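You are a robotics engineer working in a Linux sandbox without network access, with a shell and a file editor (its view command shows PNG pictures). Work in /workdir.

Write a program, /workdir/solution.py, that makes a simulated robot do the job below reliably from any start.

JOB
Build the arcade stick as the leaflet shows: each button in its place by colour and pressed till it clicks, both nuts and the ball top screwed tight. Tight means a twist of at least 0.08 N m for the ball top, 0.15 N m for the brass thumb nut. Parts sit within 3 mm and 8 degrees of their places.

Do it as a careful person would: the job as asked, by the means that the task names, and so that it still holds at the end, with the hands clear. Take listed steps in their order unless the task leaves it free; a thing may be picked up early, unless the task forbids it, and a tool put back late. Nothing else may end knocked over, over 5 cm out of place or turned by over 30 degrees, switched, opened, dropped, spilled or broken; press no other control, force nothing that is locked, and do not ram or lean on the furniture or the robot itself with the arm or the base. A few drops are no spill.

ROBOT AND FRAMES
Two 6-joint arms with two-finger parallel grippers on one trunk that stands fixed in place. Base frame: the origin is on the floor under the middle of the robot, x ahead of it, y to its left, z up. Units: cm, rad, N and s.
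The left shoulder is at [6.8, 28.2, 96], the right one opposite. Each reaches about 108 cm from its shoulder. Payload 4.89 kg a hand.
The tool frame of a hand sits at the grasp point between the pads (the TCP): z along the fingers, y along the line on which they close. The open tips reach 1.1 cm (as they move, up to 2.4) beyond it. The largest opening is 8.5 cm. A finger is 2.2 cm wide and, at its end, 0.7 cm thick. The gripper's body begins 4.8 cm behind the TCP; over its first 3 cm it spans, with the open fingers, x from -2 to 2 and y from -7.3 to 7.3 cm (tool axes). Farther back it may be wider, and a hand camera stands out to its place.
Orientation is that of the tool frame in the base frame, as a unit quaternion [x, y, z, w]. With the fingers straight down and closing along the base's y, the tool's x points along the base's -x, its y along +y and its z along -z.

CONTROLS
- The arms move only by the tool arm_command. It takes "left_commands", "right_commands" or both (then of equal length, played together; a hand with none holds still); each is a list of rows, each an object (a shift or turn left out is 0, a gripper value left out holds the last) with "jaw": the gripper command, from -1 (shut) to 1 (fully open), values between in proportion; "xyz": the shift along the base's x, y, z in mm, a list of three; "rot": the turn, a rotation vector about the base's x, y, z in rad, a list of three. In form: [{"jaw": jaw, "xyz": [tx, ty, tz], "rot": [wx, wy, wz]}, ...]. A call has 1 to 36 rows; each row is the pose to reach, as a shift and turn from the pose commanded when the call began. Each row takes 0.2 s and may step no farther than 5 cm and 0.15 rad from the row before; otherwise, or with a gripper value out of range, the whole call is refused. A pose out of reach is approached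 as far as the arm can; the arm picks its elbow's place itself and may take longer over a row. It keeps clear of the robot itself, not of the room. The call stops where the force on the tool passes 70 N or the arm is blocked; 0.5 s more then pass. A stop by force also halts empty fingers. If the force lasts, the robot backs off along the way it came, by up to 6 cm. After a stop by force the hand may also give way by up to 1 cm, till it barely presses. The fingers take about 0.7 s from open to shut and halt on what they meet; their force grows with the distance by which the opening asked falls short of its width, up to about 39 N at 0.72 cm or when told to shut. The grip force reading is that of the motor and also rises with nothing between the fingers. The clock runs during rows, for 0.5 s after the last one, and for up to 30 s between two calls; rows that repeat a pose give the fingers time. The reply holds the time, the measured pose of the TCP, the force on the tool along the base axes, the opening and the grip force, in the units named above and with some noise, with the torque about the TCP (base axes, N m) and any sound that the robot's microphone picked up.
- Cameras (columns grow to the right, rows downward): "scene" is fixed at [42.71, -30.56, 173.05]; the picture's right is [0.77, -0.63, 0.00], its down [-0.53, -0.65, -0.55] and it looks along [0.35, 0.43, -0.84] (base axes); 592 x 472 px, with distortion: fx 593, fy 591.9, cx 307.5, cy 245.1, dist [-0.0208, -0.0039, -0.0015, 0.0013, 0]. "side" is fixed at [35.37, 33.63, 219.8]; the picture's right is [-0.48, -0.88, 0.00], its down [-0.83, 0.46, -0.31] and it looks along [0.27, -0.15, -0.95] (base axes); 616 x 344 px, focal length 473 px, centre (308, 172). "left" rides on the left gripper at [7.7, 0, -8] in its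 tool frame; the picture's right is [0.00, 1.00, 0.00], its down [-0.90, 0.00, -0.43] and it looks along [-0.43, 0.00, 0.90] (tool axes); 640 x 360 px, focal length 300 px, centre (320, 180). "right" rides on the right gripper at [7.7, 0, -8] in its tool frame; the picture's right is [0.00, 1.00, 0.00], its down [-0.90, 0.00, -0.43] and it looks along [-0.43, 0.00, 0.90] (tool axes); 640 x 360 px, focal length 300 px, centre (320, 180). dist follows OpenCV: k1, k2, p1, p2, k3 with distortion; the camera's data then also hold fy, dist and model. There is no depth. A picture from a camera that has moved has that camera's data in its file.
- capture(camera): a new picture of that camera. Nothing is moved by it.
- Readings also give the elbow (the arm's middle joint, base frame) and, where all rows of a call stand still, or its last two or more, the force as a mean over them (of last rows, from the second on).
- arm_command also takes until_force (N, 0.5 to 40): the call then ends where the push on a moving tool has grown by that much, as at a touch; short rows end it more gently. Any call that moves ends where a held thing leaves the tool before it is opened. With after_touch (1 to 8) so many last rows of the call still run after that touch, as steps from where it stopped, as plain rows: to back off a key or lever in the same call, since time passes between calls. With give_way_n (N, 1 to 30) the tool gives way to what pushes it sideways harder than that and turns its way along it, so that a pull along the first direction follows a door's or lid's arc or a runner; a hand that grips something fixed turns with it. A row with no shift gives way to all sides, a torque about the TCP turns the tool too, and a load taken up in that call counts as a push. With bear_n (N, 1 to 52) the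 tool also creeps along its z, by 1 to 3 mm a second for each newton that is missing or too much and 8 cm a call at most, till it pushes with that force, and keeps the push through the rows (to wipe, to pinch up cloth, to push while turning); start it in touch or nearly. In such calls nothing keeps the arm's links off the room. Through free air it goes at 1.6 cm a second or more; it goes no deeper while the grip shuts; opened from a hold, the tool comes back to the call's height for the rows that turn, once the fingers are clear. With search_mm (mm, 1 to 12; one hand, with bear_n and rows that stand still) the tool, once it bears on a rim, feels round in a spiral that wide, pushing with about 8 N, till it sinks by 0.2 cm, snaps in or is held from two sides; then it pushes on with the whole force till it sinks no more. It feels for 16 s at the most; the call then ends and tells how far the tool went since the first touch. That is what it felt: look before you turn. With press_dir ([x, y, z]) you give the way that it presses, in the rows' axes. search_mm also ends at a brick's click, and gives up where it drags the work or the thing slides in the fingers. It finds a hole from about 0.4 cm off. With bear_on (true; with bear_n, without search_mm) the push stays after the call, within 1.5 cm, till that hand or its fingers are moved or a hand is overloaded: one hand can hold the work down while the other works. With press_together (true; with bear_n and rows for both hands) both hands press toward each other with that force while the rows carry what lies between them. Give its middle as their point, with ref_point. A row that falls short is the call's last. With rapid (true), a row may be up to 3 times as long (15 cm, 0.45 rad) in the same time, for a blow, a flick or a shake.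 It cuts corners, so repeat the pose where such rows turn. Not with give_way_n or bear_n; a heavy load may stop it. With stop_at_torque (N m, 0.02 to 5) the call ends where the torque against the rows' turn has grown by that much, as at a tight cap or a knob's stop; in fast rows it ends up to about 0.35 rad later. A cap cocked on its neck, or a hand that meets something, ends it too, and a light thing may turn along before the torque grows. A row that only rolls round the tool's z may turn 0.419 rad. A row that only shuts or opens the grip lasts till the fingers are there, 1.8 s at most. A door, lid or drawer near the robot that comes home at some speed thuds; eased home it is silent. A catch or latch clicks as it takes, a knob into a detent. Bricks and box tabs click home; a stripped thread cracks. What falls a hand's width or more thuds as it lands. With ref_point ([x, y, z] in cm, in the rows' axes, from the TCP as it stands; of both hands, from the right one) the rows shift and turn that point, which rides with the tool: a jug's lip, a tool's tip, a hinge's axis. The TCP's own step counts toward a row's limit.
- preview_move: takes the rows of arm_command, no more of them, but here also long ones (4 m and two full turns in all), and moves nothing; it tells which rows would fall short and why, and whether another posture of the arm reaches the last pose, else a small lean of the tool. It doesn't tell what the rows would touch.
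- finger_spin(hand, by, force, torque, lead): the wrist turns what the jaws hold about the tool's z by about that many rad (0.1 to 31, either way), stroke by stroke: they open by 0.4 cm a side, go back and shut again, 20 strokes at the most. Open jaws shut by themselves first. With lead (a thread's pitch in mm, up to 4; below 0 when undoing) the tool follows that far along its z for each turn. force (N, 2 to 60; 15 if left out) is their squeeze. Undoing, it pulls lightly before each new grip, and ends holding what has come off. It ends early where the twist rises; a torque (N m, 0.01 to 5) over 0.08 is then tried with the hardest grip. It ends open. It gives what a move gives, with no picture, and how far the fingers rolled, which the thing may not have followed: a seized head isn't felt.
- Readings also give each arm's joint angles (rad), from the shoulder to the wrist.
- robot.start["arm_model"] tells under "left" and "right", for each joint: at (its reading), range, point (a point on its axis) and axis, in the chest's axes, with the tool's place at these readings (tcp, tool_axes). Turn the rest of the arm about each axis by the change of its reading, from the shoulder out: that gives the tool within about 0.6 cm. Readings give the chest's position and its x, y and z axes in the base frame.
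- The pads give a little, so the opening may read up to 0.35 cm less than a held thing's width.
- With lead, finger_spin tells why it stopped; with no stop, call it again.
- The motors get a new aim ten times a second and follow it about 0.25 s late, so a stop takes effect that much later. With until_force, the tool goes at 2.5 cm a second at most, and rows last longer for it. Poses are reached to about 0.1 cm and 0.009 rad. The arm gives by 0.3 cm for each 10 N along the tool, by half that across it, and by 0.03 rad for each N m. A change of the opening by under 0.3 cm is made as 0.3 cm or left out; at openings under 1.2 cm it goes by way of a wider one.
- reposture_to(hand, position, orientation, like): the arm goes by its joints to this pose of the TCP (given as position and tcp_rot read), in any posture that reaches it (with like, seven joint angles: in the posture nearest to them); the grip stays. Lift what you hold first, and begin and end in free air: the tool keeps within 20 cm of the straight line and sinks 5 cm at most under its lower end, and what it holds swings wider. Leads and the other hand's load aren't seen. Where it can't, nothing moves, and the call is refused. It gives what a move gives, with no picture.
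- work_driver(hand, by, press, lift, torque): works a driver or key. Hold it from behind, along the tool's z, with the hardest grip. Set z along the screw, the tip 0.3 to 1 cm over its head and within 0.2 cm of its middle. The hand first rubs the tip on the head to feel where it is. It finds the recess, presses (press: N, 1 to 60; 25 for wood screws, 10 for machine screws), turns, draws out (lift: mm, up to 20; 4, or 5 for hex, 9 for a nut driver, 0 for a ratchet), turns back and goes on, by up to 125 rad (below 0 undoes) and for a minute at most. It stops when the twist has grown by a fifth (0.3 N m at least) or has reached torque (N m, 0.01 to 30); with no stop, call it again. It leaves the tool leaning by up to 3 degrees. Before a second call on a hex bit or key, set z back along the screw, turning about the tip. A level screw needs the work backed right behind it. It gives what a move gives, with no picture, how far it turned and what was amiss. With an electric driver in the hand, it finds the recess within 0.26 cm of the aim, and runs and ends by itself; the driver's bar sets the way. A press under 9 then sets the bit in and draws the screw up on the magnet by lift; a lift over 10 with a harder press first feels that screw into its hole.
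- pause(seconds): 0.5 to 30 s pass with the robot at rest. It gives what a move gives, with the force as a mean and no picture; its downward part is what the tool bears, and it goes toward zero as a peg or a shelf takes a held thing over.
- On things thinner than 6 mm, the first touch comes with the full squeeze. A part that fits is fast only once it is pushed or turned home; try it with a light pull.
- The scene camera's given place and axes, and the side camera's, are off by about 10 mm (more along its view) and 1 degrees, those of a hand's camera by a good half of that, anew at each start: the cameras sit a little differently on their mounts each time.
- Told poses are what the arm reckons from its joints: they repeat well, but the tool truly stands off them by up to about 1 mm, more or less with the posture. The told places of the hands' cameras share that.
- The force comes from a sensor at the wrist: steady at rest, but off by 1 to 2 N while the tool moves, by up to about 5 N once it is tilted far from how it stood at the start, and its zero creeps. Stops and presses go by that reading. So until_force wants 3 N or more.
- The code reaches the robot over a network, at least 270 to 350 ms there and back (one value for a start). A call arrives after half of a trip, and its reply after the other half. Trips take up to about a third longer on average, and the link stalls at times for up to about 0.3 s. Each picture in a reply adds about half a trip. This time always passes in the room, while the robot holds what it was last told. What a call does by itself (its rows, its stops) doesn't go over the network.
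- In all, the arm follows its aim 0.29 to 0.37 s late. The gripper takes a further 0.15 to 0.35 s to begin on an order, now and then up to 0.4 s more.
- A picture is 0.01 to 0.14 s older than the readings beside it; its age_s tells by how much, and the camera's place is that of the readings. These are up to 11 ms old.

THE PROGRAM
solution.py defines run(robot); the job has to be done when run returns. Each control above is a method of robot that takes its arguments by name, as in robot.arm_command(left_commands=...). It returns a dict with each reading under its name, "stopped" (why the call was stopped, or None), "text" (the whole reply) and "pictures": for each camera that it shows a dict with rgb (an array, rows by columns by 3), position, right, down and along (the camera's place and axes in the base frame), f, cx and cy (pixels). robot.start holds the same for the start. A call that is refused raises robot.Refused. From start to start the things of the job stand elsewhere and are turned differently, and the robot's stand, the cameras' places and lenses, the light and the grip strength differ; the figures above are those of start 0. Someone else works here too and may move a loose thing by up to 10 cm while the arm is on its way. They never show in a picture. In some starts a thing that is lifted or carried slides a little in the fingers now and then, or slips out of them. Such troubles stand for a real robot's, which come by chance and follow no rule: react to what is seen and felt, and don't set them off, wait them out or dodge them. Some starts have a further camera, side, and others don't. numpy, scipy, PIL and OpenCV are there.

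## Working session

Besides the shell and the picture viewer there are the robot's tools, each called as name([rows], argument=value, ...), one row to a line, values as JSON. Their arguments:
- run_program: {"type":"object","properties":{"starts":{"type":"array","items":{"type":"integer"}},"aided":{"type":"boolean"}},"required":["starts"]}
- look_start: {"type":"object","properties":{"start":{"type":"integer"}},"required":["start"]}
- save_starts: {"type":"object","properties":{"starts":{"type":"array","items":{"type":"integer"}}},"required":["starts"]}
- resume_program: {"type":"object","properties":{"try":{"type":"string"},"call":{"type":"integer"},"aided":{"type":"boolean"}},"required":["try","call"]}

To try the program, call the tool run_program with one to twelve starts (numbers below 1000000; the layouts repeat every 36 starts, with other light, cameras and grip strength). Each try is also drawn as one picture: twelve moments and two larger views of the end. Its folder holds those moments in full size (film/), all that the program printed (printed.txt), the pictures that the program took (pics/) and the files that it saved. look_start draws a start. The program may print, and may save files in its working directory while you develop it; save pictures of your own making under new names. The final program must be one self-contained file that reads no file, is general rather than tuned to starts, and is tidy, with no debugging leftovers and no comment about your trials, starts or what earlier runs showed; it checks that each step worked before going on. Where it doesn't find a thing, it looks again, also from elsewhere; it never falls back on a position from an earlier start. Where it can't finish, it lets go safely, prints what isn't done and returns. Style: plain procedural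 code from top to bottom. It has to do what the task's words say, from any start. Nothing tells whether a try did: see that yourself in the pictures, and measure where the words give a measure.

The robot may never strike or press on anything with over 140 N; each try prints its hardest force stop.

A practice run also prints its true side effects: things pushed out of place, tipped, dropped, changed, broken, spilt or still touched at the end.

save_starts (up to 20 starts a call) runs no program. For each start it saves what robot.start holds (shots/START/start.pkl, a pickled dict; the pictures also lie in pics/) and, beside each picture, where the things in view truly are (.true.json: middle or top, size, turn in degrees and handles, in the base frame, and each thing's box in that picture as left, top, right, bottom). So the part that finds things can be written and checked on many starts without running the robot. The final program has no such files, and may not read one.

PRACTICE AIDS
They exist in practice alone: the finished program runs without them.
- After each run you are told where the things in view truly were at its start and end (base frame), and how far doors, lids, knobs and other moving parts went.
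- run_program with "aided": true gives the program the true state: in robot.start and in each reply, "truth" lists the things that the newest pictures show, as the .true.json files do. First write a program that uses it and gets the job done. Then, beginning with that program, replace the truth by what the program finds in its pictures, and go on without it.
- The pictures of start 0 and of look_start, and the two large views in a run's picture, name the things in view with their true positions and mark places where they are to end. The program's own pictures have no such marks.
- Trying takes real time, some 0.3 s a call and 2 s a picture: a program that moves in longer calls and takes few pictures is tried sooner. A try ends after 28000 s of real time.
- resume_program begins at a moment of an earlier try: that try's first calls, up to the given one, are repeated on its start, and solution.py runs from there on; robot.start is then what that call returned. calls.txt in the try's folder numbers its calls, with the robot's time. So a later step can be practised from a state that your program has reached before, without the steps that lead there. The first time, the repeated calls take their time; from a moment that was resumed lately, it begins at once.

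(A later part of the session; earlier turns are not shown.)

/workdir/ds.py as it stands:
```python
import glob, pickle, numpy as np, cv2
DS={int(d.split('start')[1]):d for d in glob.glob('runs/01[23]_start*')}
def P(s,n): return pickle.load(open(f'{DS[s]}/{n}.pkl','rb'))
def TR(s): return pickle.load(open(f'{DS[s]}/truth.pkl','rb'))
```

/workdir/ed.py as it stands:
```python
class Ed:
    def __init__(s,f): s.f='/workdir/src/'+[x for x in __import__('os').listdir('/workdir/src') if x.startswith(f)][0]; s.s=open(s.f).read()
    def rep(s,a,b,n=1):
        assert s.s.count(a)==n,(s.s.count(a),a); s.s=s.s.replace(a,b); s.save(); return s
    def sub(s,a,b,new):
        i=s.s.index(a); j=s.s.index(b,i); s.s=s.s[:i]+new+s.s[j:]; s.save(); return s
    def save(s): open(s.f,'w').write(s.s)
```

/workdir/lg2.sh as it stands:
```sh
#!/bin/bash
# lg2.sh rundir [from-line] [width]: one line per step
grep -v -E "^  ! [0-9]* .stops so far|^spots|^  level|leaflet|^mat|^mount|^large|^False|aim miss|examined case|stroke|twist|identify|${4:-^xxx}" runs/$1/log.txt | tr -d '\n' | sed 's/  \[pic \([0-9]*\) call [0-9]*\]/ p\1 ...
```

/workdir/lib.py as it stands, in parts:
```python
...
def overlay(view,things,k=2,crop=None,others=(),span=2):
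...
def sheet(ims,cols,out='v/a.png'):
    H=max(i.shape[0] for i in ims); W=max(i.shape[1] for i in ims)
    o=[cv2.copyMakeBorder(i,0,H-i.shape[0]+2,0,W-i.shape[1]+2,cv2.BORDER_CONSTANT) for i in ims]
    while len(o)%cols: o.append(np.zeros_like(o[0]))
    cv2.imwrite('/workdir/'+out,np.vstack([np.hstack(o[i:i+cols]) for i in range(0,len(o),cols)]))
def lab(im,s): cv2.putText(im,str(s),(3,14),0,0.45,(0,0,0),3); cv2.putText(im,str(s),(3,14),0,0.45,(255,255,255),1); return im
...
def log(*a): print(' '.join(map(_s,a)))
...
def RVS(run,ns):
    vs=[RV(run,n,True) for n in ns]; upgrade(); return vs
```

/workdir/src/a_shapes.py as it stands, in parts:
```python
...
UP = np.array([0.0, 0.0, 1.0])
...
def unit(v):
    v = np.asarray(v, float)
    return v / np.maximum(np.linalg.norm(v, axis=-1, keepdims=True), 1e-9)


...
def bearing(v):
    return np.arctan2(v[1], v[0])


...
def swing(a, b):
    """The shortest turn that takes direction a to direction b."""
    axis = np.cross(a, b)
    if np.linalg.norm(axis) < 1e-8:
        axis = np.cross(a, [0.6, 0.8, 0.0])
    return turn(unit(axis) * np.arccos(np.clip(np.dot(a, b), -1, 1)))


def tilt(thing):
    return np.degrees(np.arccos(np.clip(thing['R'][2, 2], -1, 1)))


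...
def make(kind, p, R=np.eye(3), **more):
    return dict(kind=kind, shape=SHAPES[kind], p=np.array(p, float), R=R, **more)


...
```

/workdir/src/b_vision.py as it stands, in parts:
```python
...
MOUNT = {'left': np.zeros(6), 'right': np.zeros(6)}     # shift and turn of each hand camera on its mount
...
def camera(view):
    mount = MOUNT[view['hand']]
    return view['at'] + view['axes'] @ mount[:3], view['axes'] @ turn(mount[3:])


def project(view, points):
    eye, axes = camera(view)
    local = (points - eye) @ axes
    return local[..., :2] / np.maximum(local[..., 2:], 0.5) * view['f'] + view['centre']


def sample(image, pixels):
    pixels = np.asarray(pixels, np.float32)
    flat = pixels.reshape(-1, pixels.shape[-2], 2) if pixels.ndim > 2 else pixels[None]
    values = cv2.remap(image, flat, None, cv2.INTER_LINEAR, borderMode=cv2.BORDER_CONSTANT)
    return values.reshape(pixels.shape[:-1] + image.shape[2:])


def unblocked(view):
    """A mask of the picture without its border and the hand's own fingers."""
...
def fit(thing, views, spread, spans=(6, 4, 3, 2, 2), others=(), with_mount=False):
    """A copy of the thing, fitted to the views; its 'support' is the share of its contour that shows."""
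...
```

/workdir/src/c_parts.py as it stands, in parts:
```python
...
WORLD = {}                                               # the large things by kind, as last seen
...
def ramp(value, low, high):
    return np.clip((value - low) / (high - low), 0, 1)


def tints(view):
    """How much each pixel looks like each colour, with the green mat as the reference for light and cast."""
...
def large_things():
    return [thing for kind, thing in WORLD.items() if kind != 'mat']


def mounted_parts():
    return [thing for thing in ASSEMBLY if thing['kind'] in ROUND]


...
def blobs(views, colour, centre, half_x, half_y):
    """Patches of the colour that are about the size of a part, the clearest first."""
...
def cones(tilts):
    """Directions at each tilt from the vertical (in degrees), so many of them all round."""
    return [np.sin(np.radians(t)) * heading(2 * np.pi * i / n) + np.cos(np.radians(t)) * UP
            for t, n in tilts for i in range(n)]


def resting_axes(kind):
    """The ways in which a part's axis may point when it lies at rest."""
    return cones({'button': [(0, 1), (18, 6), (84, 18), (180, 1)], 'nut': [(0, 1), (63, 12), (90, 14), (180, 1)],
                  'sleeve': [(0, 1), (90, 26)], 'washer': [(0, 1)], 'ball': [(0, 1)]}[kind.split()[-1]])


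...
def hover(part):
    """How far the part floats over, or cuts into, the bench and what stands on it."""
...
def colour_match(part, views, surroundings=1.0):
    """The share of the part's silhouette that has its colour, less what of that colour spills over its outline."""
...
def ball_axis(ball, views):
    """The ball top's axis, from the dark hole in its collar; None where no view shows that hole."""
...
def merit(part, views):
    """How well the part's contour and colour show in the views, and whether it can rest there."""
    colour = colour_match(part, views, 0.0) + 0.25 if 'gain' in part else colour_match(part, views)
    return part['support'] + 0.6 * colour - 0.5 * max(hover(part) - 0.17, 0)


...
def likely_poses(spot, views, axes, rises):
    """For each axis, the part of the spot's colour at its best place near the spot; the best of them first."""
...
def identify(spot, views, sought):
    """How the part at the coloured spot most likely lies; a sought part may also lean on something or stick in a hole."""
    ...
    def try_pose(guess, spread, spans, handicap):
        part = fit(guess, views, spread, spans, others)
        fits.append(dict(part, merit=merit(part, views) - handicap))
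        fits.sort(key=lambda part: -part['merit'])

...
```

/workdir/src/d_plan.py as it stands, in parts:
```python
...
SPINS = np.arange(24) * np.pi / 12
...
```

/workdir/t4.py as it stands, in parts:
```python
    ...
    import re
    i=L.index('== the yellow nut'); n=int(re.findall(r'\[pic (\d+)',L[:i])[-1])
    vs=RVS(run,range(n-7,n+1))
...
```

View /workdir/v/a.png

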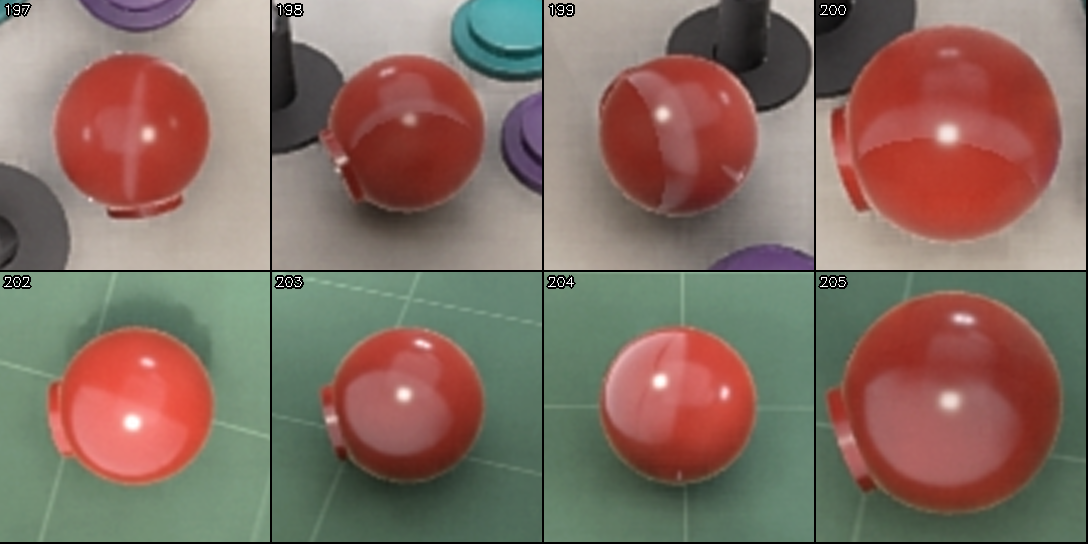

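```bash
cd /workdir && grep -A6 "pic 101 " runs/025_start60/log.txt | head; cat > t7.py <<'E'
from lib import *
ims=[]
p=np.array([74.9,-37.7,76.6])
for ns in ((101,102),(159,160)):
    vs=RVS('025_start60',ns)
    print(WORLD['mat'])
    bs=blobs(vs,'teal',p,6,6); print([(b['p'],b['score']) for b in bs])
    part=identify(bs[0],vs,True); print(part['p'],tilt(part),part['support'],colour_match(part,vs),hover(part))
    for v in vs: ims.append(lab(overlay(v,[part],3,(p,45)),ns))
    for v in vs: 
        t=dict(v,light=np.dstack([tints(v)['teal']]*3)); ims.append(overlay(t,[],3,(p,45)))
sheet(ims,4)
E
python3 t7.py
```

```text
  [pic 101 call 413]
  [pic 102 call 415]
  identify teal [ 75.35 -37.3   76.5 ] ((17 0.62) (0 0.61) (17 0.58))
inspected teal [ 75.1  -37.55  76.5 ] None
  [pic 103 call 417]
  [pic 104 call 419]
  [pic 105 call 421]
{'p': array([71.6, 11.2, 75.6]), 'R': array([[ 0., -1.,  0.],
       [ 1.,  0.,  0.],
       [ 0.,  0.,  1.]]), 'half': array([45.8, 19.8])}
[(array([ 75.15, -37.45,  76.5 ]), 0.5962431)]
  identify teal [ 75.15 -37.45  76.5 ] ((18 0.62) (15 0.60) (0 0.59))
[ 75.13 -37.36  76.83] 18.297175774376342 0.31718706074811787 0.5035396 0.009922887090453969
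{'p': array([71.6, 11.2, 75.6]), 'R': array([[ 0., -1.,  0.],
       [ 1.,  0.,  0.],
       [ 0.,  0.,  1.]]), 'half': array([45.8, 19.8])}
[(array([ 75.15, -37.7 ,  76.5 ]), 0.63079554)]
  identify teal [ 75.15 -37.7   76.5 ] ((0 0.65) (18 0.62) (20 0.61))
[ 74.93 -37.68  76.5 ] 0.18319488068380266 0.3236512544184793 0.5419922 0.006354677378908491
```

View /workdir/v/a.png

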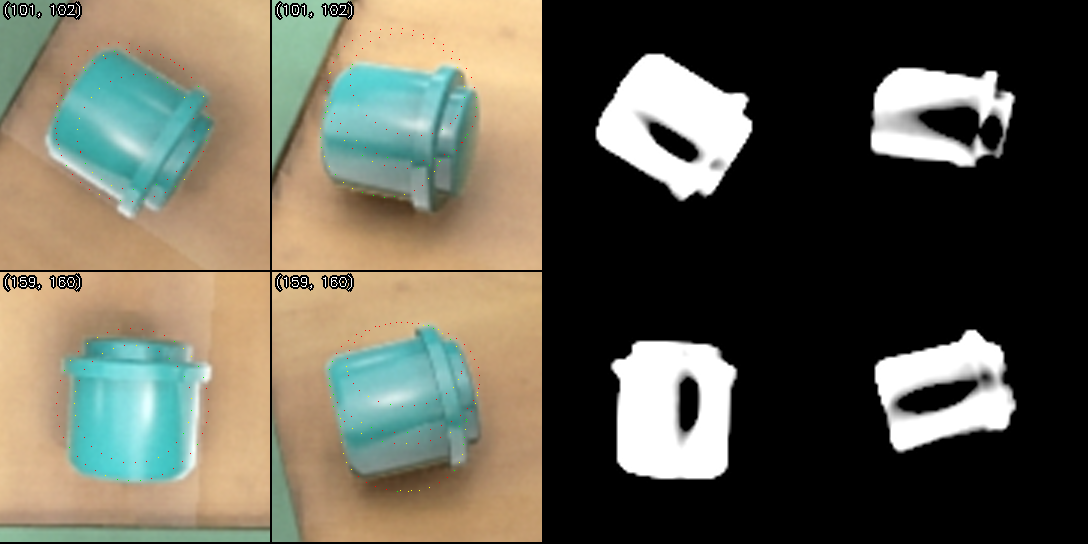

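```bash
cd /workdir && cat > t7.py <<'E'
from lib import *
ims=[]
p=np.array([74.9,-37.7,76.6])
for ns in ((101,102),(159,160)):
    vs=RVS('025_start60',ns); print([v['hand'] for v in vs],MOUNT)
    bs=blobs(vs,'teal',p,6,6)
    gs=likely_poses(bs[0],vs,resting_axes('button'),[0])
    for g in gs[:3]+[g for g in gs if 80<tilt(g)<90][:3]:
        f=fit(g,vs,[.3,.3,.1,.12,.12,.12],(4,3,2,2))
        print(round(tilt(g)),round(np.degrees(bearing(g['R'][:,2]))),g['p'],round(g['merit'],2),'->',f['p'],round(tilt(f)),f['support'],colour_match(f,vs),hover(f))
        ims+= [overlay(v,[f],3,(p,45)) for v in vs]
sheet(ims[6:12]+ims[18:24],6)
E
python3 t7.py
```

```text
['right', 'right'] {'left': array([-0.09,  0.62, -0.32, -0.  , -0.  ,  0.  ]), 'right': array([ 0.15, -0.21,  0.38, -0.  ,  0.  , -0.01])}
18 -120 [ 75.05 -37.35  76.82] 0.77 -> [ 75.13 -37.36  76.83] 18 0.31718706074811787 0.5035396 0.009922887090453969
18 60 [ 74.65 -37.65  76.82] 0.75 -> [ 74.73 -37.63  76.8 ] 15 0.2796747289438841 0.47235695 0.018502493780800933
0 0 [ 74.85 -37.45  76.5 ] 0.75 -> [ 74.93 -37.46  76.5 ] 2 0.2735941684127237 0.50946325 0.04075686181390381
84 -100 [ 74.95 -37.65  76.59] 0.73 -> [ 74.87 -37.67  76.55] 84 0.6304604604052837 0.5543925 0.042304567963739714
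84 0 [ 74.95 -37.45  76.59] 0.68 -> [ 74.92 -37.45  76.57] 85 0.33790387462234905 0.50413406 0.013883135600124774
84 180 [ 74.85 -37.55  76.59] 0.67 -> [ 74.87 -37.59  76.6 ] 87 0.31547715856638037 0.48575383 0.0004943803700996341
['right', 'right'] {'left': array([-0.09,  0.62, -0.32, -0.  , -0.  ,  0.  ]), 'right': array([ 0.15, -0.21,  0.38, -0.  ,  0.  , -0.01])}
18 60 [ 74.85 -37.7   76.82] 0.82 -> [ 74.9  -37.69  76.79] 18 0.29477688861482915 0.53918093 0.027568729188217844
18 120 [ 74.95 -37.7   76.82] 0.79 -> [ 74.94 -37.73  76.82] 20 0.26362992533582646 0.532454 0.0252933665065882
0 0 [ 74.95 -37.7   76.5 ] 0.79 -> [ 74.9  -37.68  76.5 ] 2 0.33381506323771043 0.54356605 0.04927372345120773
84 0 [ 75.05 -37.6   76.59] 0.7 -> [ 75.04 -37.65  76.58] 84 0.2690771167173922 0.5321118 0.006197614119102468
84 180 [ 74.85 -37.6   76.59] 0.7 -> [ 74.85 -37.6   76.58] 86 0.31940732631410573 0.5339456 0.012713266826025915
84 -100 [ 74.95 -37.6   76.59] 0.67 -> [ 74.93 -37.59  76.59] 83 0.33177413421600643 0.6050015 0.008479138011736609
```

View /workdir/v/a.png

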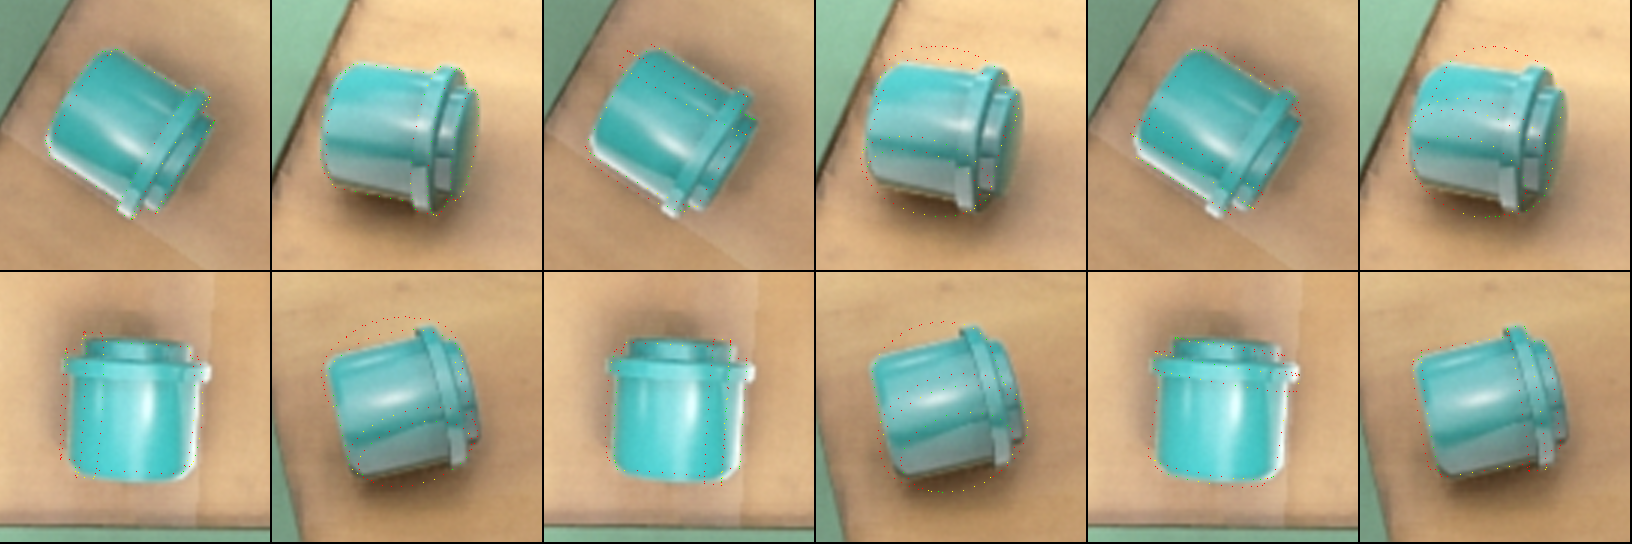

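```bash
cd /workdir && python3 - <<'E'
from ed import Ed
e=Ed('c')
e.rep("'button': [(0, 1), (18, 6), (84, 18), (180, 1)], 'nut': [(0, 1), (63, 12), (90, 14), (180, 1)]","'button': [(0, 1), (18, 6), (84, 28), (180, 1)], 'nut': [(0, 1), (63, 16), (90, 18), (180, 1)]")
e.sub("    guesses = likely_poses(spot, views, resting_axes(kind)","    if sought and fits[0]['merit'] < 1.2:",'''    for i, guess in enumerate(likely_poses(spot, views, resting_axes(kind), [0, 1.2] if kind == 'washer' else [0])):
        if i < 4 or tilt(guess) < 1 or sought and fits[0]['merit'] < 1.1:
            lean = 1e-4 if kind == 'ball' else 0.02 if tilt(guess) % 180 < 1 else 0.15
            try_pose(guess, [0.3, 0.3, 0.1] + [lean] * 3, (5, 4, 3, 3, 2, 2), 0.0)
''')
E
cat > t7.py <<'E'
from lib import *
ims=[]
p=np.array([74.9,-37.7,76.6])
for ns in ((101,102),(116,117),(135,136),(159,160)):
    vs=RVS('025_start60',ns); t=time.time()
    bs=blobs(vs,'teal',p,6,6)
    part=identify(bs[0],vs,True); print(part['p'],tilt(part),np.degrees(bearing(part['R'][:,2])),part['support'],colour_match(part,vs),hover(part),time.time()-t)
    for v in vs: ims.append(lab(overlay(v,[part],4,(p,40)),ns))
sheet(ims,4)
E
python3 t7.py
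```

```text
  identify teal [ 75.15 -37.45  76.5 ] ((84 0.96) (84 0.86) (84 0.86))
[ 74.86 -37.67  76.55] 83.56002136240797 -92.14353393361847 0.6286261968244814 0.5525003 0.040051306184651025 5.555812120437622
  identify teal [ 75.15 -37.45  76.5 ] ((83 0.93) (83 0.83) (83 0.83))
[ 74.86 -37.69  76.57] 83.05010764138768 -92.59183032048769 0.5870023223782037 0.56825155 0.032057068436884606 6.023567199707031
  identify teal [ 75.15 -37.45  76.5 ] ((83 0.93) (83 0.83) (83 0.83))
[ 74.86 -37.68  76.55] 83.0010480188853 -92.77814390390884 0.5944295129305465 0.5655748 0.053741862133080076 5.358198642730713
  identify teal [ 75.15 -37.7   76.5 ] ((84 1.00) (84 0.90) (84 0.89))
[ 74.85 -37.66  76.59] 83.75150909788785 -92.32532958629228 0.6279310225573838 0.61872566 0.0039457071020621015 5.2934722900390625
```

View /workdir/v/a.png

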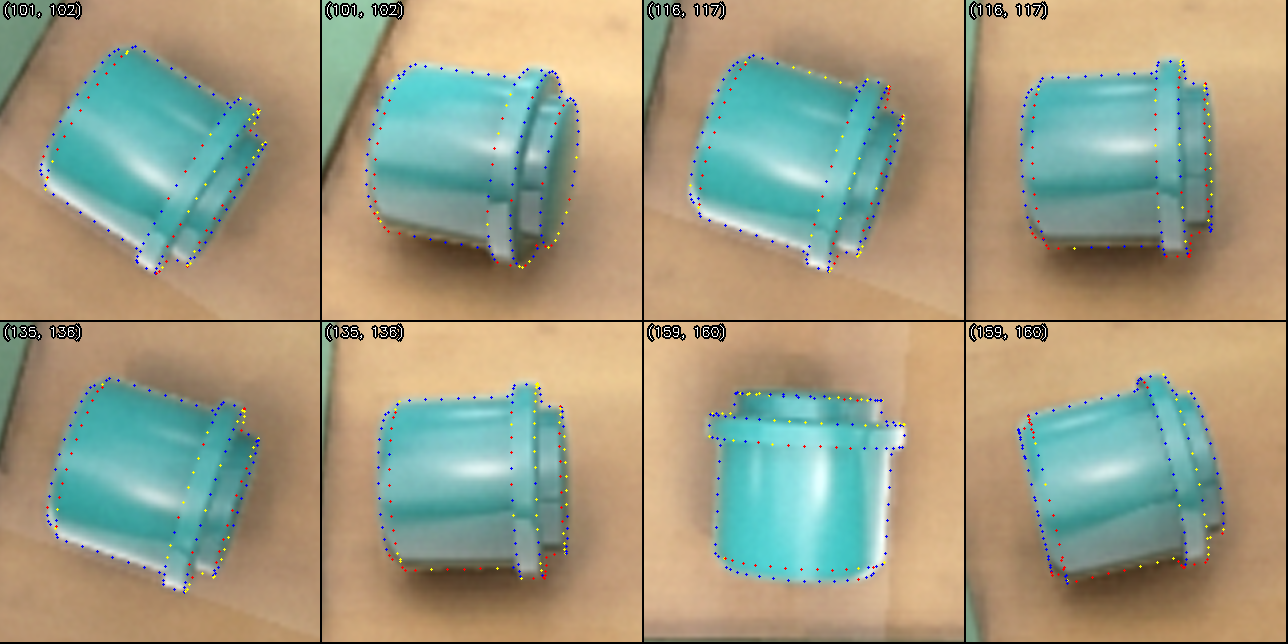

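```bash
cd /workdir && python3 - <<'E'
from ed import Ed
e=Ed('c')
e.sub("def ball_axis(ball, views):","def merit(part, views):",'''def ball_axis(ball, views):
    """The ball top's axis, from the dark hole in its collar, or else from where the collar stands out of its outline."""
    axes = np.array(cones([(t, round(90 * np.sin(np.radians(t))) or 1) for t in range(0, 181, 4)]))
    across = unit(np.cross(axes, [0.6, 0.8, 0.001]))
    circle = np.stack([across * np.cos(a) + np.cross(axes, across) * np.sin(a) for a in SPINS], 1)
    hole = ball['p'] - 1.76 * axes
    rim = (ball['p'] - 1.72 * axes)[:, None] + 0.84 * circle
    contrast, cover, bulge = np.zeros(len(axes)), np.full(len(axes), 0.4), np.zeros(len(axes))
    for view in views:
        eye, red = camera(view)[0], np.log(view['light'][..., 0] + 0.02)
        dark, collar = (sample(red, project(view, hole[:, None] + r * circle[:, ::3])) for r in (0.16, 0.58))
        facing = ramp((unit(eye - hole) * -axes).sum(1), 0.3, 0.6) * sample(unblocked(view), project(view, hole))
        contrast += facing * (collar.min(1) - dark.mean(1))
        cover += facing
        outside = ramp(np.linalg.norm(np.cross(ball['p'] - eye, unit(rim - eye)), axis=2), 1.8, 1.88)
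        bulge += (outside * sample((tints(view)['red'] - 0.4) * unblocked(view), project(view, rim))).sum(1)
    contrast /= cover
    log('  hole contrast', contrast.max(), axes[contrast.argmax()], 'bulge', bulge.max(), bulge[0], axes[bulge.argmax()])  #D
    if contrast.max() > 0.4:
        return axes[contrast.argmax()]
    return axes[bulge.argmax()] if bulge.max() > max(bulge[0], 0) + 1.5 and axes[bulge.argmax(), 2] < 0.87 else None


''')
E
cat > t8.py <<'E'
from lib import *
import re
for d in sorted(glob.glob('runs/025*')):
    run=d[5:]; L=open(d+'/log.txt').read().split('\n'); pics=[]
    for l in L:
        m=re.match(r'  \[pic (\d+)',l)
        if m: pics.append(int(m.group(1)))
        if l.startswith('inspected red') and 'ball' in l:
            p=np.array(l[l.rindex('[')+1:l.rindex(']')].split(),float)
            vs=RVS(run,pics[-3:]); print(run,pics[-3:],l[l.index('('):],end=' ')
            a=ball_axis(make('ball',p),vs); 
            if a is not None: print('      => tilt',round(np.degrees(np.arccos(a[2]))))
E
python3 t8.py | sed 's/  */ /g'
```

```text
025_start56 [255, 256, 257] (ball [68.83 18.08 78.27] 0 1.32 0.08) hole contrast 0.04 [-0.79 -0.43 -0.44] bulge 0.00 0.00 [0. 0. 1.]
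025_start56 [266, 267, 268] (ball [75.64 12.94 77.27] 104 1.22 0.08) hole contrast 0.44 [ 0.09 0.98 -0.17] bulge 2.97 0.00 [-0.9 0.03 0.44]
 => tilt 100
025_start56 [271, 272, 273] (ball [85.65 15.54 82.88] 104 1.10 0.09) hole contrast 0.65 [ 0.19 0.95 -0.24] bulge 0.00 -1.27 [-0.14 -0.03 0.99]
 => tilt 104
025_start56 [276, 277, 278] (ball [85.5 15.41 82.92] 92 1.12 0.07) hole contrast 0.06 [ 0.16 -0.97 0.17] bulge 0.15 0.00 [-0.58 -0.1 0.81]
025_start56 [281, 282, 283] (ball [72.25 38.04 77.27] 0 1.27 0.08) hole contrast 0.00 [0. 0. 1.] bulge 0.00 0.00 [0. 0. 1.]
025_start59 [189, 190, 191] (ball [48.53 14.15 77.31] 0 1.29 0.04) hole contrast 0.00 [0. 0. 1.] bulge 0.00 0.00 [0. 0. 1.]
025_start59 [197, 198, 199] (ball [67.44 25.22 82.98] 11 1.19 0.03) hole contrast 0.02 [0.24 0.96 0.1 ] bulge 0.00 0.00 [0. 0. 1.]
025_start59 [202, 203, 204] (ball [73.81 46.12 77.3 ] 0 1.13 0.05) hole contrast 0.00 [0. 0. 1.] bulge 0.00 0.00 [0. 0. 1.]
025_start59 [224, 225, 226] (ball [84.48 23.99 77.26] 120 1.25 0.09) hole contrast 1.09 [-0.82 0.27 -0.5 ] bulge 0.59 0.00 [-0.42 0.41 0.81]
 => tilt 120
025_start59 [229, 230, 231] (ball [70.64 15.47 82.89] 93 1.21 0.21) hole contrast 0.03 [ 0.62 -0.79 0.03] bulge 0.38 0.00 [-0.75 -0.24 0.62]
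025_start59 [234, 235, 236] (ball [63.43 -3.13 77.34] 0 1.21 0.01) hole contrast 0.00 [0. 0. 1.] bulge 0.00 0.00 [0. 0. 1.]
025_start60 [237, 238, 239] (ball [57.65 6.31 78.27] 0 1.33 0.08) hole contrast 0.00 [-0.91 0.17 -0.37] bulge 0.00 0.00 [0. 0. 1.]
025_start64 [133, 134, 135] (ball [48.11 18.8 77.34] 0 1.28 0.01) hole contrast 0.00 [0. 0. 1.] bulge 0.00 0.00 [0. 0. 1.]
025_start64 [141, 142, 143] (ball [48.18 18.85 77.32] 0 1.28 0.03) hole contrast 0.00 [0. 0. 1.] bulge 0.00 0.00 [0. 0. 1.]
025_start70 [165, 166, 167] (ball [63.8 23.01 78.26] 0 1.31 0.09) hole contrast 0.04 [ 0.72 0.69 -0.1 ] bulge 0.00 0.00 [0. 0. 1.]
025_start71 [186, 187, 188] (ball [57.48 13.3 77.37] 0 1.30 0.12) hole contrast 0.00 [0. 0. 1.] bulge 0.00 0.00 [0. 0. 1.]
025_start71 [194, 195, 196] (ball [57.51 13.28 77.38] 0 1.26 0.09) hole contrast 0.00 [0. 0. 1.] bulge 0.00 0.00 [0. 0. 1.]
```

```bash
cd /workdir && cat > t6.py <<'E'
from lib import *
ims=[]
for ns,p in (((197,198,199),[67.44,25.22,82.98]),((202,203,204),[73.81,46.12,77.3])):
    vs=RVS('025_start59',ns)
    b=fit(make('ball',p),vs,[.1,.1,.1,1e-4,1e-4,1e-4]); print(b['p'])
    for v in vs:
        t=dict(v,light=np.dstack([tints(v)['red']]*3)); ims.append(overlay(t,[b],4,(np.array(p),36)))
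        l=v['light']; c=(l[...,0]-l[...,1])/(l[...,0]+l[...,1]+0.02)
        t=dict(v,light=np.dstack([np.clip(c*0.6+0.3,0,1)**2.2]*3)); ims.append(overlay(t,[b],4,(np.array(p),36)))
sheet(ims,6)
E
python3 t6.py
```

```text
[67.45 25.22 82.95]
[73.82 46.11 77.24]
```

View /workdir/v/a.png

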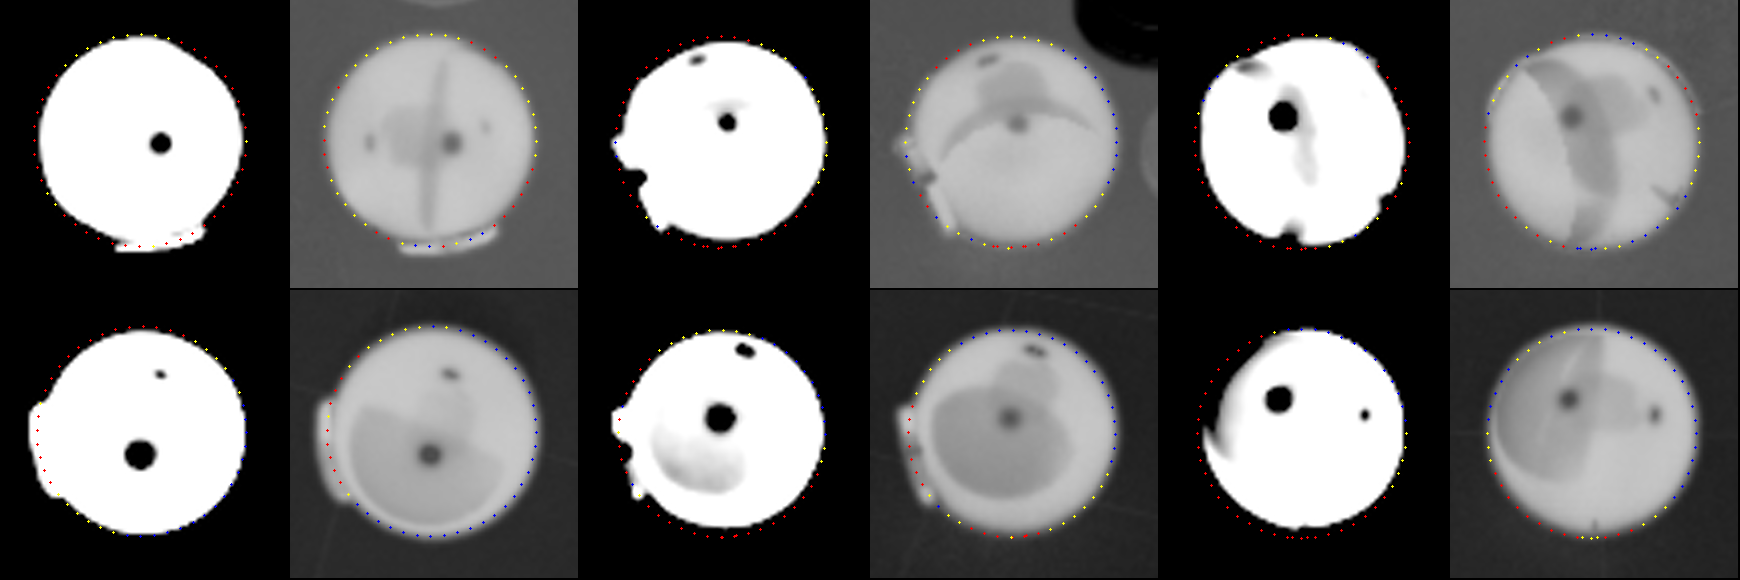

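```bash
cd /workdir && cat > t8.py <<'E'
from lib import *
import re
for d in sorted(glob.glob('runs/025*')):
    run=d[5:]; L=open(d+'/log.txt').read().split('\n'); pics=[]
    for l in L:
        m=re.match(r'  \[pic (\d+)',l)
        if m: pics.append(int(m.group(1)))
        if l.startswith('inspected red') and 'ball' in l:
            p=np.array(l[l.rindex('[')+1:l.rindex(']')].split(),float)
            vs=RVS(run,pics[-3:]); t=time.time()
            o=large_things()+mounted_parts()
            up=fit(make('ball',p),vs,[.2,.2,.1,1e-4,1e-4,1e-4],(3,2,2),o)
            fs=sorted((fit(make('ball',p,swing(UP,a)),vs,[.2,.2,.1,.2,.2,.2],(4,3,2,2),o) for a in cones([(55,16),(78,18)])),key=lambda f:-f['support'])
            print(run[-2:],pics[-3:],l[l.rindex(']')+1:],'up %.2f'%up['support'],[(round(tilt(f)),round(np.degrees(bearing(f['R'][:,2]))),round(float(f['support']),2)) for f in fs[:3]],'%.1f'%(time.time()-t))
E
python3 t8.py | sed 's/  */ /g'
```

```text
56 [255, 256, 257] 0 1.32 0.08) up 0.79 [(50, -178, 0.76), (53, -135, 0.76), (55, -156, 0.75)] 1.2
56 [266, 267, 268] 104 1.22 0.08) up 0.78 [(55, 179, 0.77), (78, 177, 0.76), (55, 157, 0.76)] 1.2
56 [271, 272, 273] 104 1.10 0.09) up 0.69 [(49, -135, 0.7), (54, 93, 0.68), (48, -117, 0.68)] 1.2
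56 [276, 277, 278] 92 1.12 0.07) up 0.72 [(84, 78, 0.73), (52, 180, 0.72), (48, 157, 0.71)] 1.2
56 [281, 282, 283] 0 1.27 0.08) up 0.74 [(48, -159, 0.72), (49, 159, 0.71), (52, 178, 0.71)] 1.2
59 [189, 190, 191] 0 1.29 0.04) up 0.75 [(46, 118, 0.73), (50, 158, 0.73), (46, 175, 0.73)] 1.2
59 [197, 198, 199] 11 1.19 0.03) up 0.70 [(50, -179, 0.68), (76, -79, 0.68), (45, 164, 0.67)] 1.2
59 [202, 203, 204] 0 1.13 0.05) up 0.68 [(78, -63, 0.73), (45, -151, 0.69), (82, -80, 0.68)] 1.2
59 [224, 225, 226] 120 1.25 0.09) up 0.73 [(55, 154, 0.7), (49, 135, 0.7), (49, 117, 0.69)] 1.3
59 [229, 230, 231] 93 1.21 0.21) up 0.75 [(48, 177, 0.74), (77, -125, 0.73), (61, -159, 0.73)] 1.3
59 [234, 235, 236] 0 1.21 0.01) up 0.69 [(48, 178, 0.69), (51, 154, 0.68), (49, 137, 0.67)] 1.2
60 [237, 238, 239] 0 1.33 0.08) up 0.80 [(46, 152, 0.79), (44, 96, 0.78), (51, 132, 0.76)] 1.2
64 [133, 134, 135] 0 1.28 0.01) up 0.75 [(50, -139, 0.73), (49, -158, 0.71), (49, -113, 0.7)] 1.2
64 [141, 142, 143] 0 1.28 0.03) up 0.76 [(47, 179, 0.74), (50, -155, 0.73), (50, -140, 0.73)] 1.2
70 [165, 166, 167] 0 1.31 0.09) up 0.78 [(48, 118, 0.75), (48, 180, 0.74), (59, 134, 0.74)] 1.2
71 [186, 187, 188] 0 1.30 0.12) up 0.75 [(45, 163, 0.74), (50, -157, 0.72), (45, -140, 0.72)] 1.2
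71 [194, 195, 196] 0 1.26 0.09) up 0.74 [(45, 163, 0.71), (51, -160, 0.71), (48, -139, 0.7)] 1.2
```

```bash
cd /workdir && python3 - <<'E'
from ed import Ed
e=Ed('c')
e.sub("def ball_axis(ball, views):","def merit(part, views):",'''def ball_outline(ball, view):
    """Directions all round the line of sight, and how far the ball top's red reaches past a circle in each."""
    ways = np.array(cones([(90, 48)])) @ swing(UP, unit(camera(view)[0] - ball['p'])).T
    radii = np.arange(1.45, 2.3, 0.02)
    red, green, _ = sample(view['light'], project(view, ball['p'] + ways[:, None] * radii[:, None])).T
    chroma = (red - green) / (red + green + 0.02)
    reach = 0.02 * (chroma > np.median(chroma[[0, -1]], axis=1).mean()).sum(0)
    circle, plain = np.c_[np.ones(48), ways], np.ones(48, bool)
    for _ in range(4):
        excess = reach - circle @ np.linalg.lstsq(circle[plain], reach[plain], rcond=1e-6)[0]
        plain = np.abs(excess) <= np.percentile(np.abs(excess), 70)
    return ways, np.where(excess < 0.35, np.maximum(excess, 0), 0)


def ball_axis(ball, views):
    """The ball top's axis, from the dark hole in its collar or from the collar's bulge; None if neither shows."""
    axes = np.array(cones([(t, round(90 * np.sin(np.radians(t))) or 1) for t in range(40, 181, 4)]))
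    across = unit(np.cross(axes, [0.6, 0.8, 0.001]))
    circle = np.stack([across * np.cos(a) + np.cross(axes, across) * np.sin(a) for a in SPINS[::3]], 1)
    hole = ball['p'] - 1.76 * axes
    contrast, cover, bulge = np.zeros(len(axes)), np.full(len(axes), 0.4), np.zeros(len(axes))
    for view in views:
        red = np.log(view['light'][..., 0] + 0.02)
        dark, collar = (sample(red, project(view, hole[:, None] + r * circle)) for r in (0.16, 0.58))
        facing = ramp((unit(camera(view)[0] - hole) * -axes).sum(1), 0.3, 0.6) * sample(unblocked(view), project(view, hole))
        contrast += facing * (collar.min(1) - dark.mean(1))
        cover += facing
        ways, excess = ball_outline(ball, view)
        cosine = np.maximum(-axes @ ways.T, 0.1)
        expected = np.maximum(np.minimum(1.78 / cosine, 0.9 / np.sqrt(1.0001 - cosine ** 2)) - 1.73, 0)
        bulge += (expected * (2 * excess - expected)).sum(1)
    contrast /= cover
    log('  hole contrast', contrast.max(), axes[contrast.argmax()], 'bulge', bulge.max(), axes[bulge.argmax()])  #D
    return axes[contrast.argmax()] if contrast.max() > 0.4 else axes[bulge.argmax()] if bulge.max() > 0.08 else None


''')
E
cat > t8.py <<'E'
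from lib import *
import re
for d in sorted(glob.glob('runs/02[45]*')):
    run=d[5:]; L=open(d+'/log.txt').read().split('\n'); pics=[]; last=0
    for l in L:
        m=re.match(r'  \[pic (\d+)',l)
        if m: pics.append(int(m.group(1)))
        if l.startswith('inspected red') and 'ball' in l:
            p=np.array(l[l.rindex('[')+1:l.rindex(']')].split(),float)
            vs=RVS(run,pics[-3:]); print(run[-2:],pics[-3:],l[l.rindex(']')+1:],end=' ')
            a=ball_axis(make('ball',p),vs); 
            if a is not None: print('      => tilt',round(np.degrees(np.arccos(a[2]))))
            if pics[-1] in (199,204) and '59' in run:
                for v in vs: print((ball_outline(make('ball',p),v)[1]*100).round().astype(int).tolist())
E
python3 t8.py | sed 's/  */ /g'
```

```text
56 [255, 256, 257] 0 1.32 0.08) hole contrast 0.04 [-0.79 -0.43 -0.44] bulge 0.00 [-0.1 0.46 -0.88]
56 [266, 267, 268] 104 1.22 0.08) hole contrast 0.44 [ 0.09 0.98 -0.17] bulge 0.05 [-0.74 0.37 -0.56]
 => tilt 100
56 [271, 272, 273] 104 1.10 0.09) hole contrast 0.65 [ 0.19 0.95 -0.24] bulge 0.56 [0.26 0.79 0.56]
 => tilt 104
56 [276, 277, 278] 92 1.12 0.07) hole contrast 0.06 [ 0.16 -0.97 0.17] bulge 0.63 [ 0.26 0.93 -0.24]
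 => tilt 104
56 [281, 282, 283] 0 1.27 0.08) hole contrast 0.00 [0.64 0. 0.77] bulge 0.00 [ 0.6 -0.62 -0.5 ]
59 [189, 190, 191] 0 1.29 0.04) hole contrast 0.00 [0.64 0. 0.77] bulge 0.19 [-0.64 -0.07 -0.77]
 => tilt 140
59 [197, 198, 199] 11 1.19 0.03) hole contrast 0.02 [0.24 0.96 0.1 ] bulge 0.27 [ 0.17 -0.94 0.31]
 => tilt 72
[0, 0, 0, 2, 2, 2, 0, 1, 0, 0, 4, 22, 20, 18, 20, 21, 25, 11, 0, 0, 0, 0, 1, 1, 0, 0, 0, 2, 0, 0, 0, 0, 0, 0, 0, 1, 1, 1, 3, 1, 1, 0, 0, 0, 0, 0, 0, 0]
[0, 0, 0, 0, 0, 1, 1, 2, 2, 0, 17, 11, 1, 0, 0, 1, 7, 17, 0, 0, 0, 0, 0, 0, 0, 2, 1, 0, 0, 0, 0, 1, 1, 1, 0, 0, 0, 0, 0, 2, 2, 0, 1, 0, 0, 0, 0, 0]
[0, 0, 3, 10, 10, 9, 7, 5, 6, 0, 0, 0, 0, 1, 9, 11, 12, 10, 8, 0, 0, 0, 0, 0, 0, 2, 1, 1, 0, 0, 0, 0, 0, 0, 2, 4, 6, 4, 2, 0, 0, 2, 0, 0, 0, 0, 0, 0]
59 [202, 203, 204] 0 1.13 0.05) hole contrast 0.00 [0.64 0. 0.77] bulge 0.45 [ 0.37 -0.88 0.31]
 => tilt 72
[0, 0, 0, 1, 0, 0, 0, 0, 0, 0, 0, 0, 15, 20, 20, 20, 20, 21, 23, 16, 0, 1, 0, 0, 0, 0, 0, 0, 0, 0, 1, 0, 0, 0, 0, 0, 0, 0, 0, 1, 0, 0, 2, 0, 1, 0, 0, 0]
[0, 0, 0, 0, 1, 0, 0, 1, 0, 0, 0, 1, 7, 25, 20, 14, 8, 14, 18, 22, 0, 1, 1, 0, 0, 0, 0, 0, 0, 0, 0, 0, 0, 1, 0, 0, 0, 1, 1, 1, 0, 0, 1, 1, 0, 0, 0, 0]
[0, 1, 0, 0, 0, 0, 1, 0, 0, 0, 0, 1, 0, 0, 0, 0, 0, 0, 0, 0, 0, 1, 0, 2, 0, 2, 2, 3, 1, 1, 0, 0, 0, 0, 0, 0, 0, 0, 0, 0, 0, 1, 2, 1, 1, 0, 0, 0]
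59 [224, 225, 226] 120 1.25 0.09) hole contrast 1.09 [-0.82 0.27 -0.5 ] bulge 0.70 [-0.89 0.24 -0.37]
 => tilt 120
59 [229, 230, 231] 93 1.21 0.21) hole contrast 0.03 [ 0.62 -0.79 0.03] bulge 0.02 [-0.86 0.07 0.5 ]
59 [234, 235, 236] 0 1.21 0.01) hole contrast 0.00 [0.64 0. 0.77] bulge 0.00 [-0.8 0.34 0.5 ]
60 [237, 238, 239] 0 1.33 0.08) hole contrast 0.00 [-0.91 0.17 -0.37] bulge 0.00 [-0.09 -0.82 -0.56]
64 [133, 134, 135] 0 1.28 0.01) hole contrast 0.00 [0.64 0. 0.77] bulge 0.11 [-0.46 0.07 -0.88]
 => tilt 152
64 [141, 142, 143] 0 1.28 0.03) hole contrast 0.00 [0.64 0. 0.77] bulge 0.22 [-0.51 0.14 -0.85]
 => tilt 148
70 [165, 166, 167] 0 1.31 0.09) hole contrast 0.04 [ 0.72 0.69 -0.1 ] bulge 0.00 [-0.23 -0.41 -0.88]
71 [186, 187, 188] 0 1.30 0.12) hole contrast 0.00 [0.64 0. 0.77] bulge 0.06 [ 0.78 -0.14 0.62]
71 [194, 195, 196] 0 1.26 0.09) hole contrast 0.00 [0.64 0. 0.77] bulge 0.01 [ 0.6 0.62 -0.5 ]
```

```bash
cd /workdir && python3 - <<'E'
from ed import Ed
e=Ed('c')
e.rep("for t in range(40, 181, 4)]))","for t in [0, *range(44, 181, 4)]]))")
e.sub("    contrast /= cover\n","def merit(part, views):",'''    contrast, bulge = contrast / cover, (bulge - max(bulge[0], 0)) * (axes[:, 2] > -0.01)
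    log('  hole contrast', contrast.max(), axes[contrast.argmax()], 'bulge', bulge.max(), axes[bulge.argmax()])  #D
    return axes[contrast.argmax()] if contrast.max() > 0.4 else axes[bulge.argmax()] if bulge.max() > 0.15 else None


''')
E
sed -i '/199,204/,$d' t8.py; python3 t8.py | sed 's/  */ /g; s/hole contrast.*bulge/bulge/'; ./lg2.sh 025_start56 3 800 | grep -E "^== the (white|grey)" | sed 's/examined panel[^p]*//'
```

```text
56 [255, 256, 257] 0 1.32 0.08) bulge 0.00 [0. 0. 1.]
56 [266, 267, 268] 104 1.22 0.08) bulge 0.04 [-0.9 0.03 0.44]
 => tilt 100
56 [271, 272, 273] 104 1.10 0.09) bulge 0.56 [0.26 0.79 0.56]
 => tilt 104
56 [276, 277, 278] 92 1.12 0.07) bulge 0.41 [0.26 0.93 0.24]
 => tilt 76
56 [281, 282, 283] 0 1.27 0.08) bulge 0.00 [-0.6 0.62 0.5 ]
59 [189, 190, 191] 0 1.29 0.04) bulge 0.00 [0. 0. 1.]
59 [197, 198, 199] 11 1.19 0.03) bulge 0.27 [ 0.17 -0.94 0.31]
 => tilt 72
59 [202, 203, 204] 0 1.13 0.05) bulge 0.45 [ 0.37 -0.88 0.31]
 => tilt 72
59 [224, 225, 226] 120 1.25 0.09) bulge 0.68 [-0.98 0.21 0.03]
 => tilt 120
59 [229, 230, 231] 93 1.21 0.21) bulge 0.02 [-0.86 0.07 0.5 ]
59 [234, 235, 236] 0 1.21 0.01) bulge 0.00 [-0.8 0.34 0.5 ]
60 [237, 238, 239] 0 1.33 0.08) bulge 0.00 [0.19 0.72 0.67]
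64 [133, 134, 135] 0 1.28 0.01) bulge 0.00 [0. 0. 1.]
64 [141, 142, 143] 0 1.28 0.03) bulge 0.00 [0. 0. 1.]
70 [165, 166, 167] 0 1.31 0.09) bulge 0.00 [-0.78 -0.1 0.62]
71 [186, 187, 188] 0 1.30 0.12) bulge 0.06 [ 0.78 -0.14 0.62]
71 [194, 195, 196] 0 1.26 0.09) bulge 0.00 [-0.84 -0.21 0.5 ]
== the white small button at (2.7, 5.5) try 0 call 257 t 722.80 real 1599 p67 p68inspected white [86.95 -0.55 77.8 ] (small button [86.84 -0.46 77.06] 0 1.08 0.04)take left small button lean [ 11.9 -12. 0. ] cost 0.68 roll 13.41 p69 hover [ 0.02 -0.01 -0. ] 0.64 0.57 width 2.72 landing [-0.04 -0. -0. ]DROP small button 0.60 [89.45 10.21 88.65]TROUBLE the small button has left the hand
== the white small button at (2.7, 5.5) try 1 call 269 t 754.50 real 1645 p70 p71p72 p73 seen [ 0.06 -0.03 0.13] 0.23 0.00 p74 p75 p76inspected white [90.72 13.45 82.69] (small button [89.89 10.2 82.67] 0 0.77 0.03) p77 p78inspected white [ 94.2 -13.8 77.8] (small button [ 94.36 -14.09 77.05] 0 1.06 0.05)take right small button lean [ 42.06 -42. 0. ] cost 4.98 roll 72.71 p79 hover [0.01 0.03 0.01] 0.56 0.34 width 2.72 landing [ 0.01 -0.01 0.04] p80 in hand [ 0.02 0.01 -0.01] [ 0.01 0.13 -0.01] 0.49 base [ 0.01 -0.07 -0. ] -0.03 0.79 short -0.08 [ 0.04 0.03 -0.08] press 25 touch 0.20 [0.02 0.03 0.1 ] False press 38 touch 0.20 [-0.01 -0.03 0. ] True
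== the white small button at (6.5, 5.5) try 0 call 305 t 850.90 real 1798 p81 p82inspected white [93.95 62.2 77.8 ] None p83 p84inspected white [105.7 43.95 77.2 ] None p85 p86inspected white [92.45 7.45 83.35] (small button [89.89 10.18 82.71] 0 0.81 0.02) p87 p88inspected white [94.2 -0.55 77.8 ] None p89 p90inspected white [90.7 8.95 83.39] None p91 p92inspected white [105.45 18.2 77.2 ] None p93 p94inspected white [105.7 5.95 77.2 ] None p95 p96inspected white [105.7 33.45 77.2 ] None p97 p98 p99 p100 p101 p102 p103 p104 p105 p106 p107 p108 p109 p110 p111inspected white [94.2 62. 77.8] None p112 p113inspected white [94.45 -0.75 77.8 ] None p114 p115inspected white [90.95 8.75 83.39] None p116 p117inspected white [105.7 43.25 77.2 ] None p118 p119inspected white [105.7 30.25 77.2 ] None
== the white small button at (6.5, 5.5) try 1 call 410 t 1167.40 real 2165 p122 p123p124 p125 seen [ 0.07 -0.05 0.08] 0.21 0.11 p126 p127 p128 p129 p130 p131 p132 p133 p134 p135 p136 p137 p138 p139 p140inspected white [85.95 28. 83.39] None p141 p142inspected white [105.7 43.25 77.2 ] None p143 p144inspected white [93.95 62.25 77.8 ] None p145 p146inspected white [94.2 -0.5 77.8] None p147 p148inspected white [90.7 8.75 83.39] (small button [89.87 10.22 82.68] 0 0.84 0.01)take left small button lean [ 12.04 -12. 0. ] cost 0.57 roll -0.86 p149 hover [ 0.02 -0.03 -0.01] 0.57 -0.21 width 2.72 landing [-0.01 0.02 0.04] p150 in hand [-0.04 -0.01 -0.01] [-0.03 -0.01 0.01] 0.53 base [ 0. -0.03 0. ] 0.03 0.93 short -0.04 [-0.02 0.05 -0.04] press 25 to
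== the grey washer at (-7.8, -0.6) try 0 call 836 t 2311.70 real 3694 p235 p236 hole contrast 0.00 [0.64 0. 0.77]inspected grey [68.7 23.5 77.8] (washer [68.87 23.54 77.9 ] 0 1.20 0)take left washer lean [0.07 0. 0. ] cost 0.38 roll 51.92 p237 hover [ 0.03 -0.02 -0. ] 0.70 0.81 width 3.80 landing [-0.08 0.01 0.06]DROP washer 0.02 [70.58 23.95 83.38]TROUBLE the washer has left the hand
== the grey washer at (-7.8, -0.6) try 1 call 848 t 2339.70 real 3730 p238 p239p240 p241 seen [ 0.01 0.02 -0.03] 0.09 0.43 p242 p243 p244 hole contrast 0.04 [-0.71 -0.66 -0.24]inspected grey [70.06 23.85 78.1 ] (washer [74.9 23. 75.67] 0 1.16 0.04)TROUBLE the washer can not be reached
== the grey washer at (-7.8, -0.6) try 2 call 864 t 2383.90 real 3783 p245 p246p247 p248 seen [ 0.01 0.01 -0.03] 0.10 0.43 p249 p250inspected grey [74.9 23. 75.67] (washer [74.86 23.02 75.72] 0 1.18 0)take left washer lean [0.14 0. 0. ] cost 5.57 roll 4.49 p251 hover [ 0.03 -0.04 0. ] 0.71 0.53 width 3.52 landing [-0.04 -0.08 0.04] p252 in hand [ 0.02 -0.01 0.01] [ 0. 0.02 -0. ] 0.77 base [-0.01 -0.02 -0. ] -0.08 0.89 short -0.08 [ 0.04 0.04 -0.08] p253 p254 seen [-0. 0.06 0.01] 0.81 0.96
```

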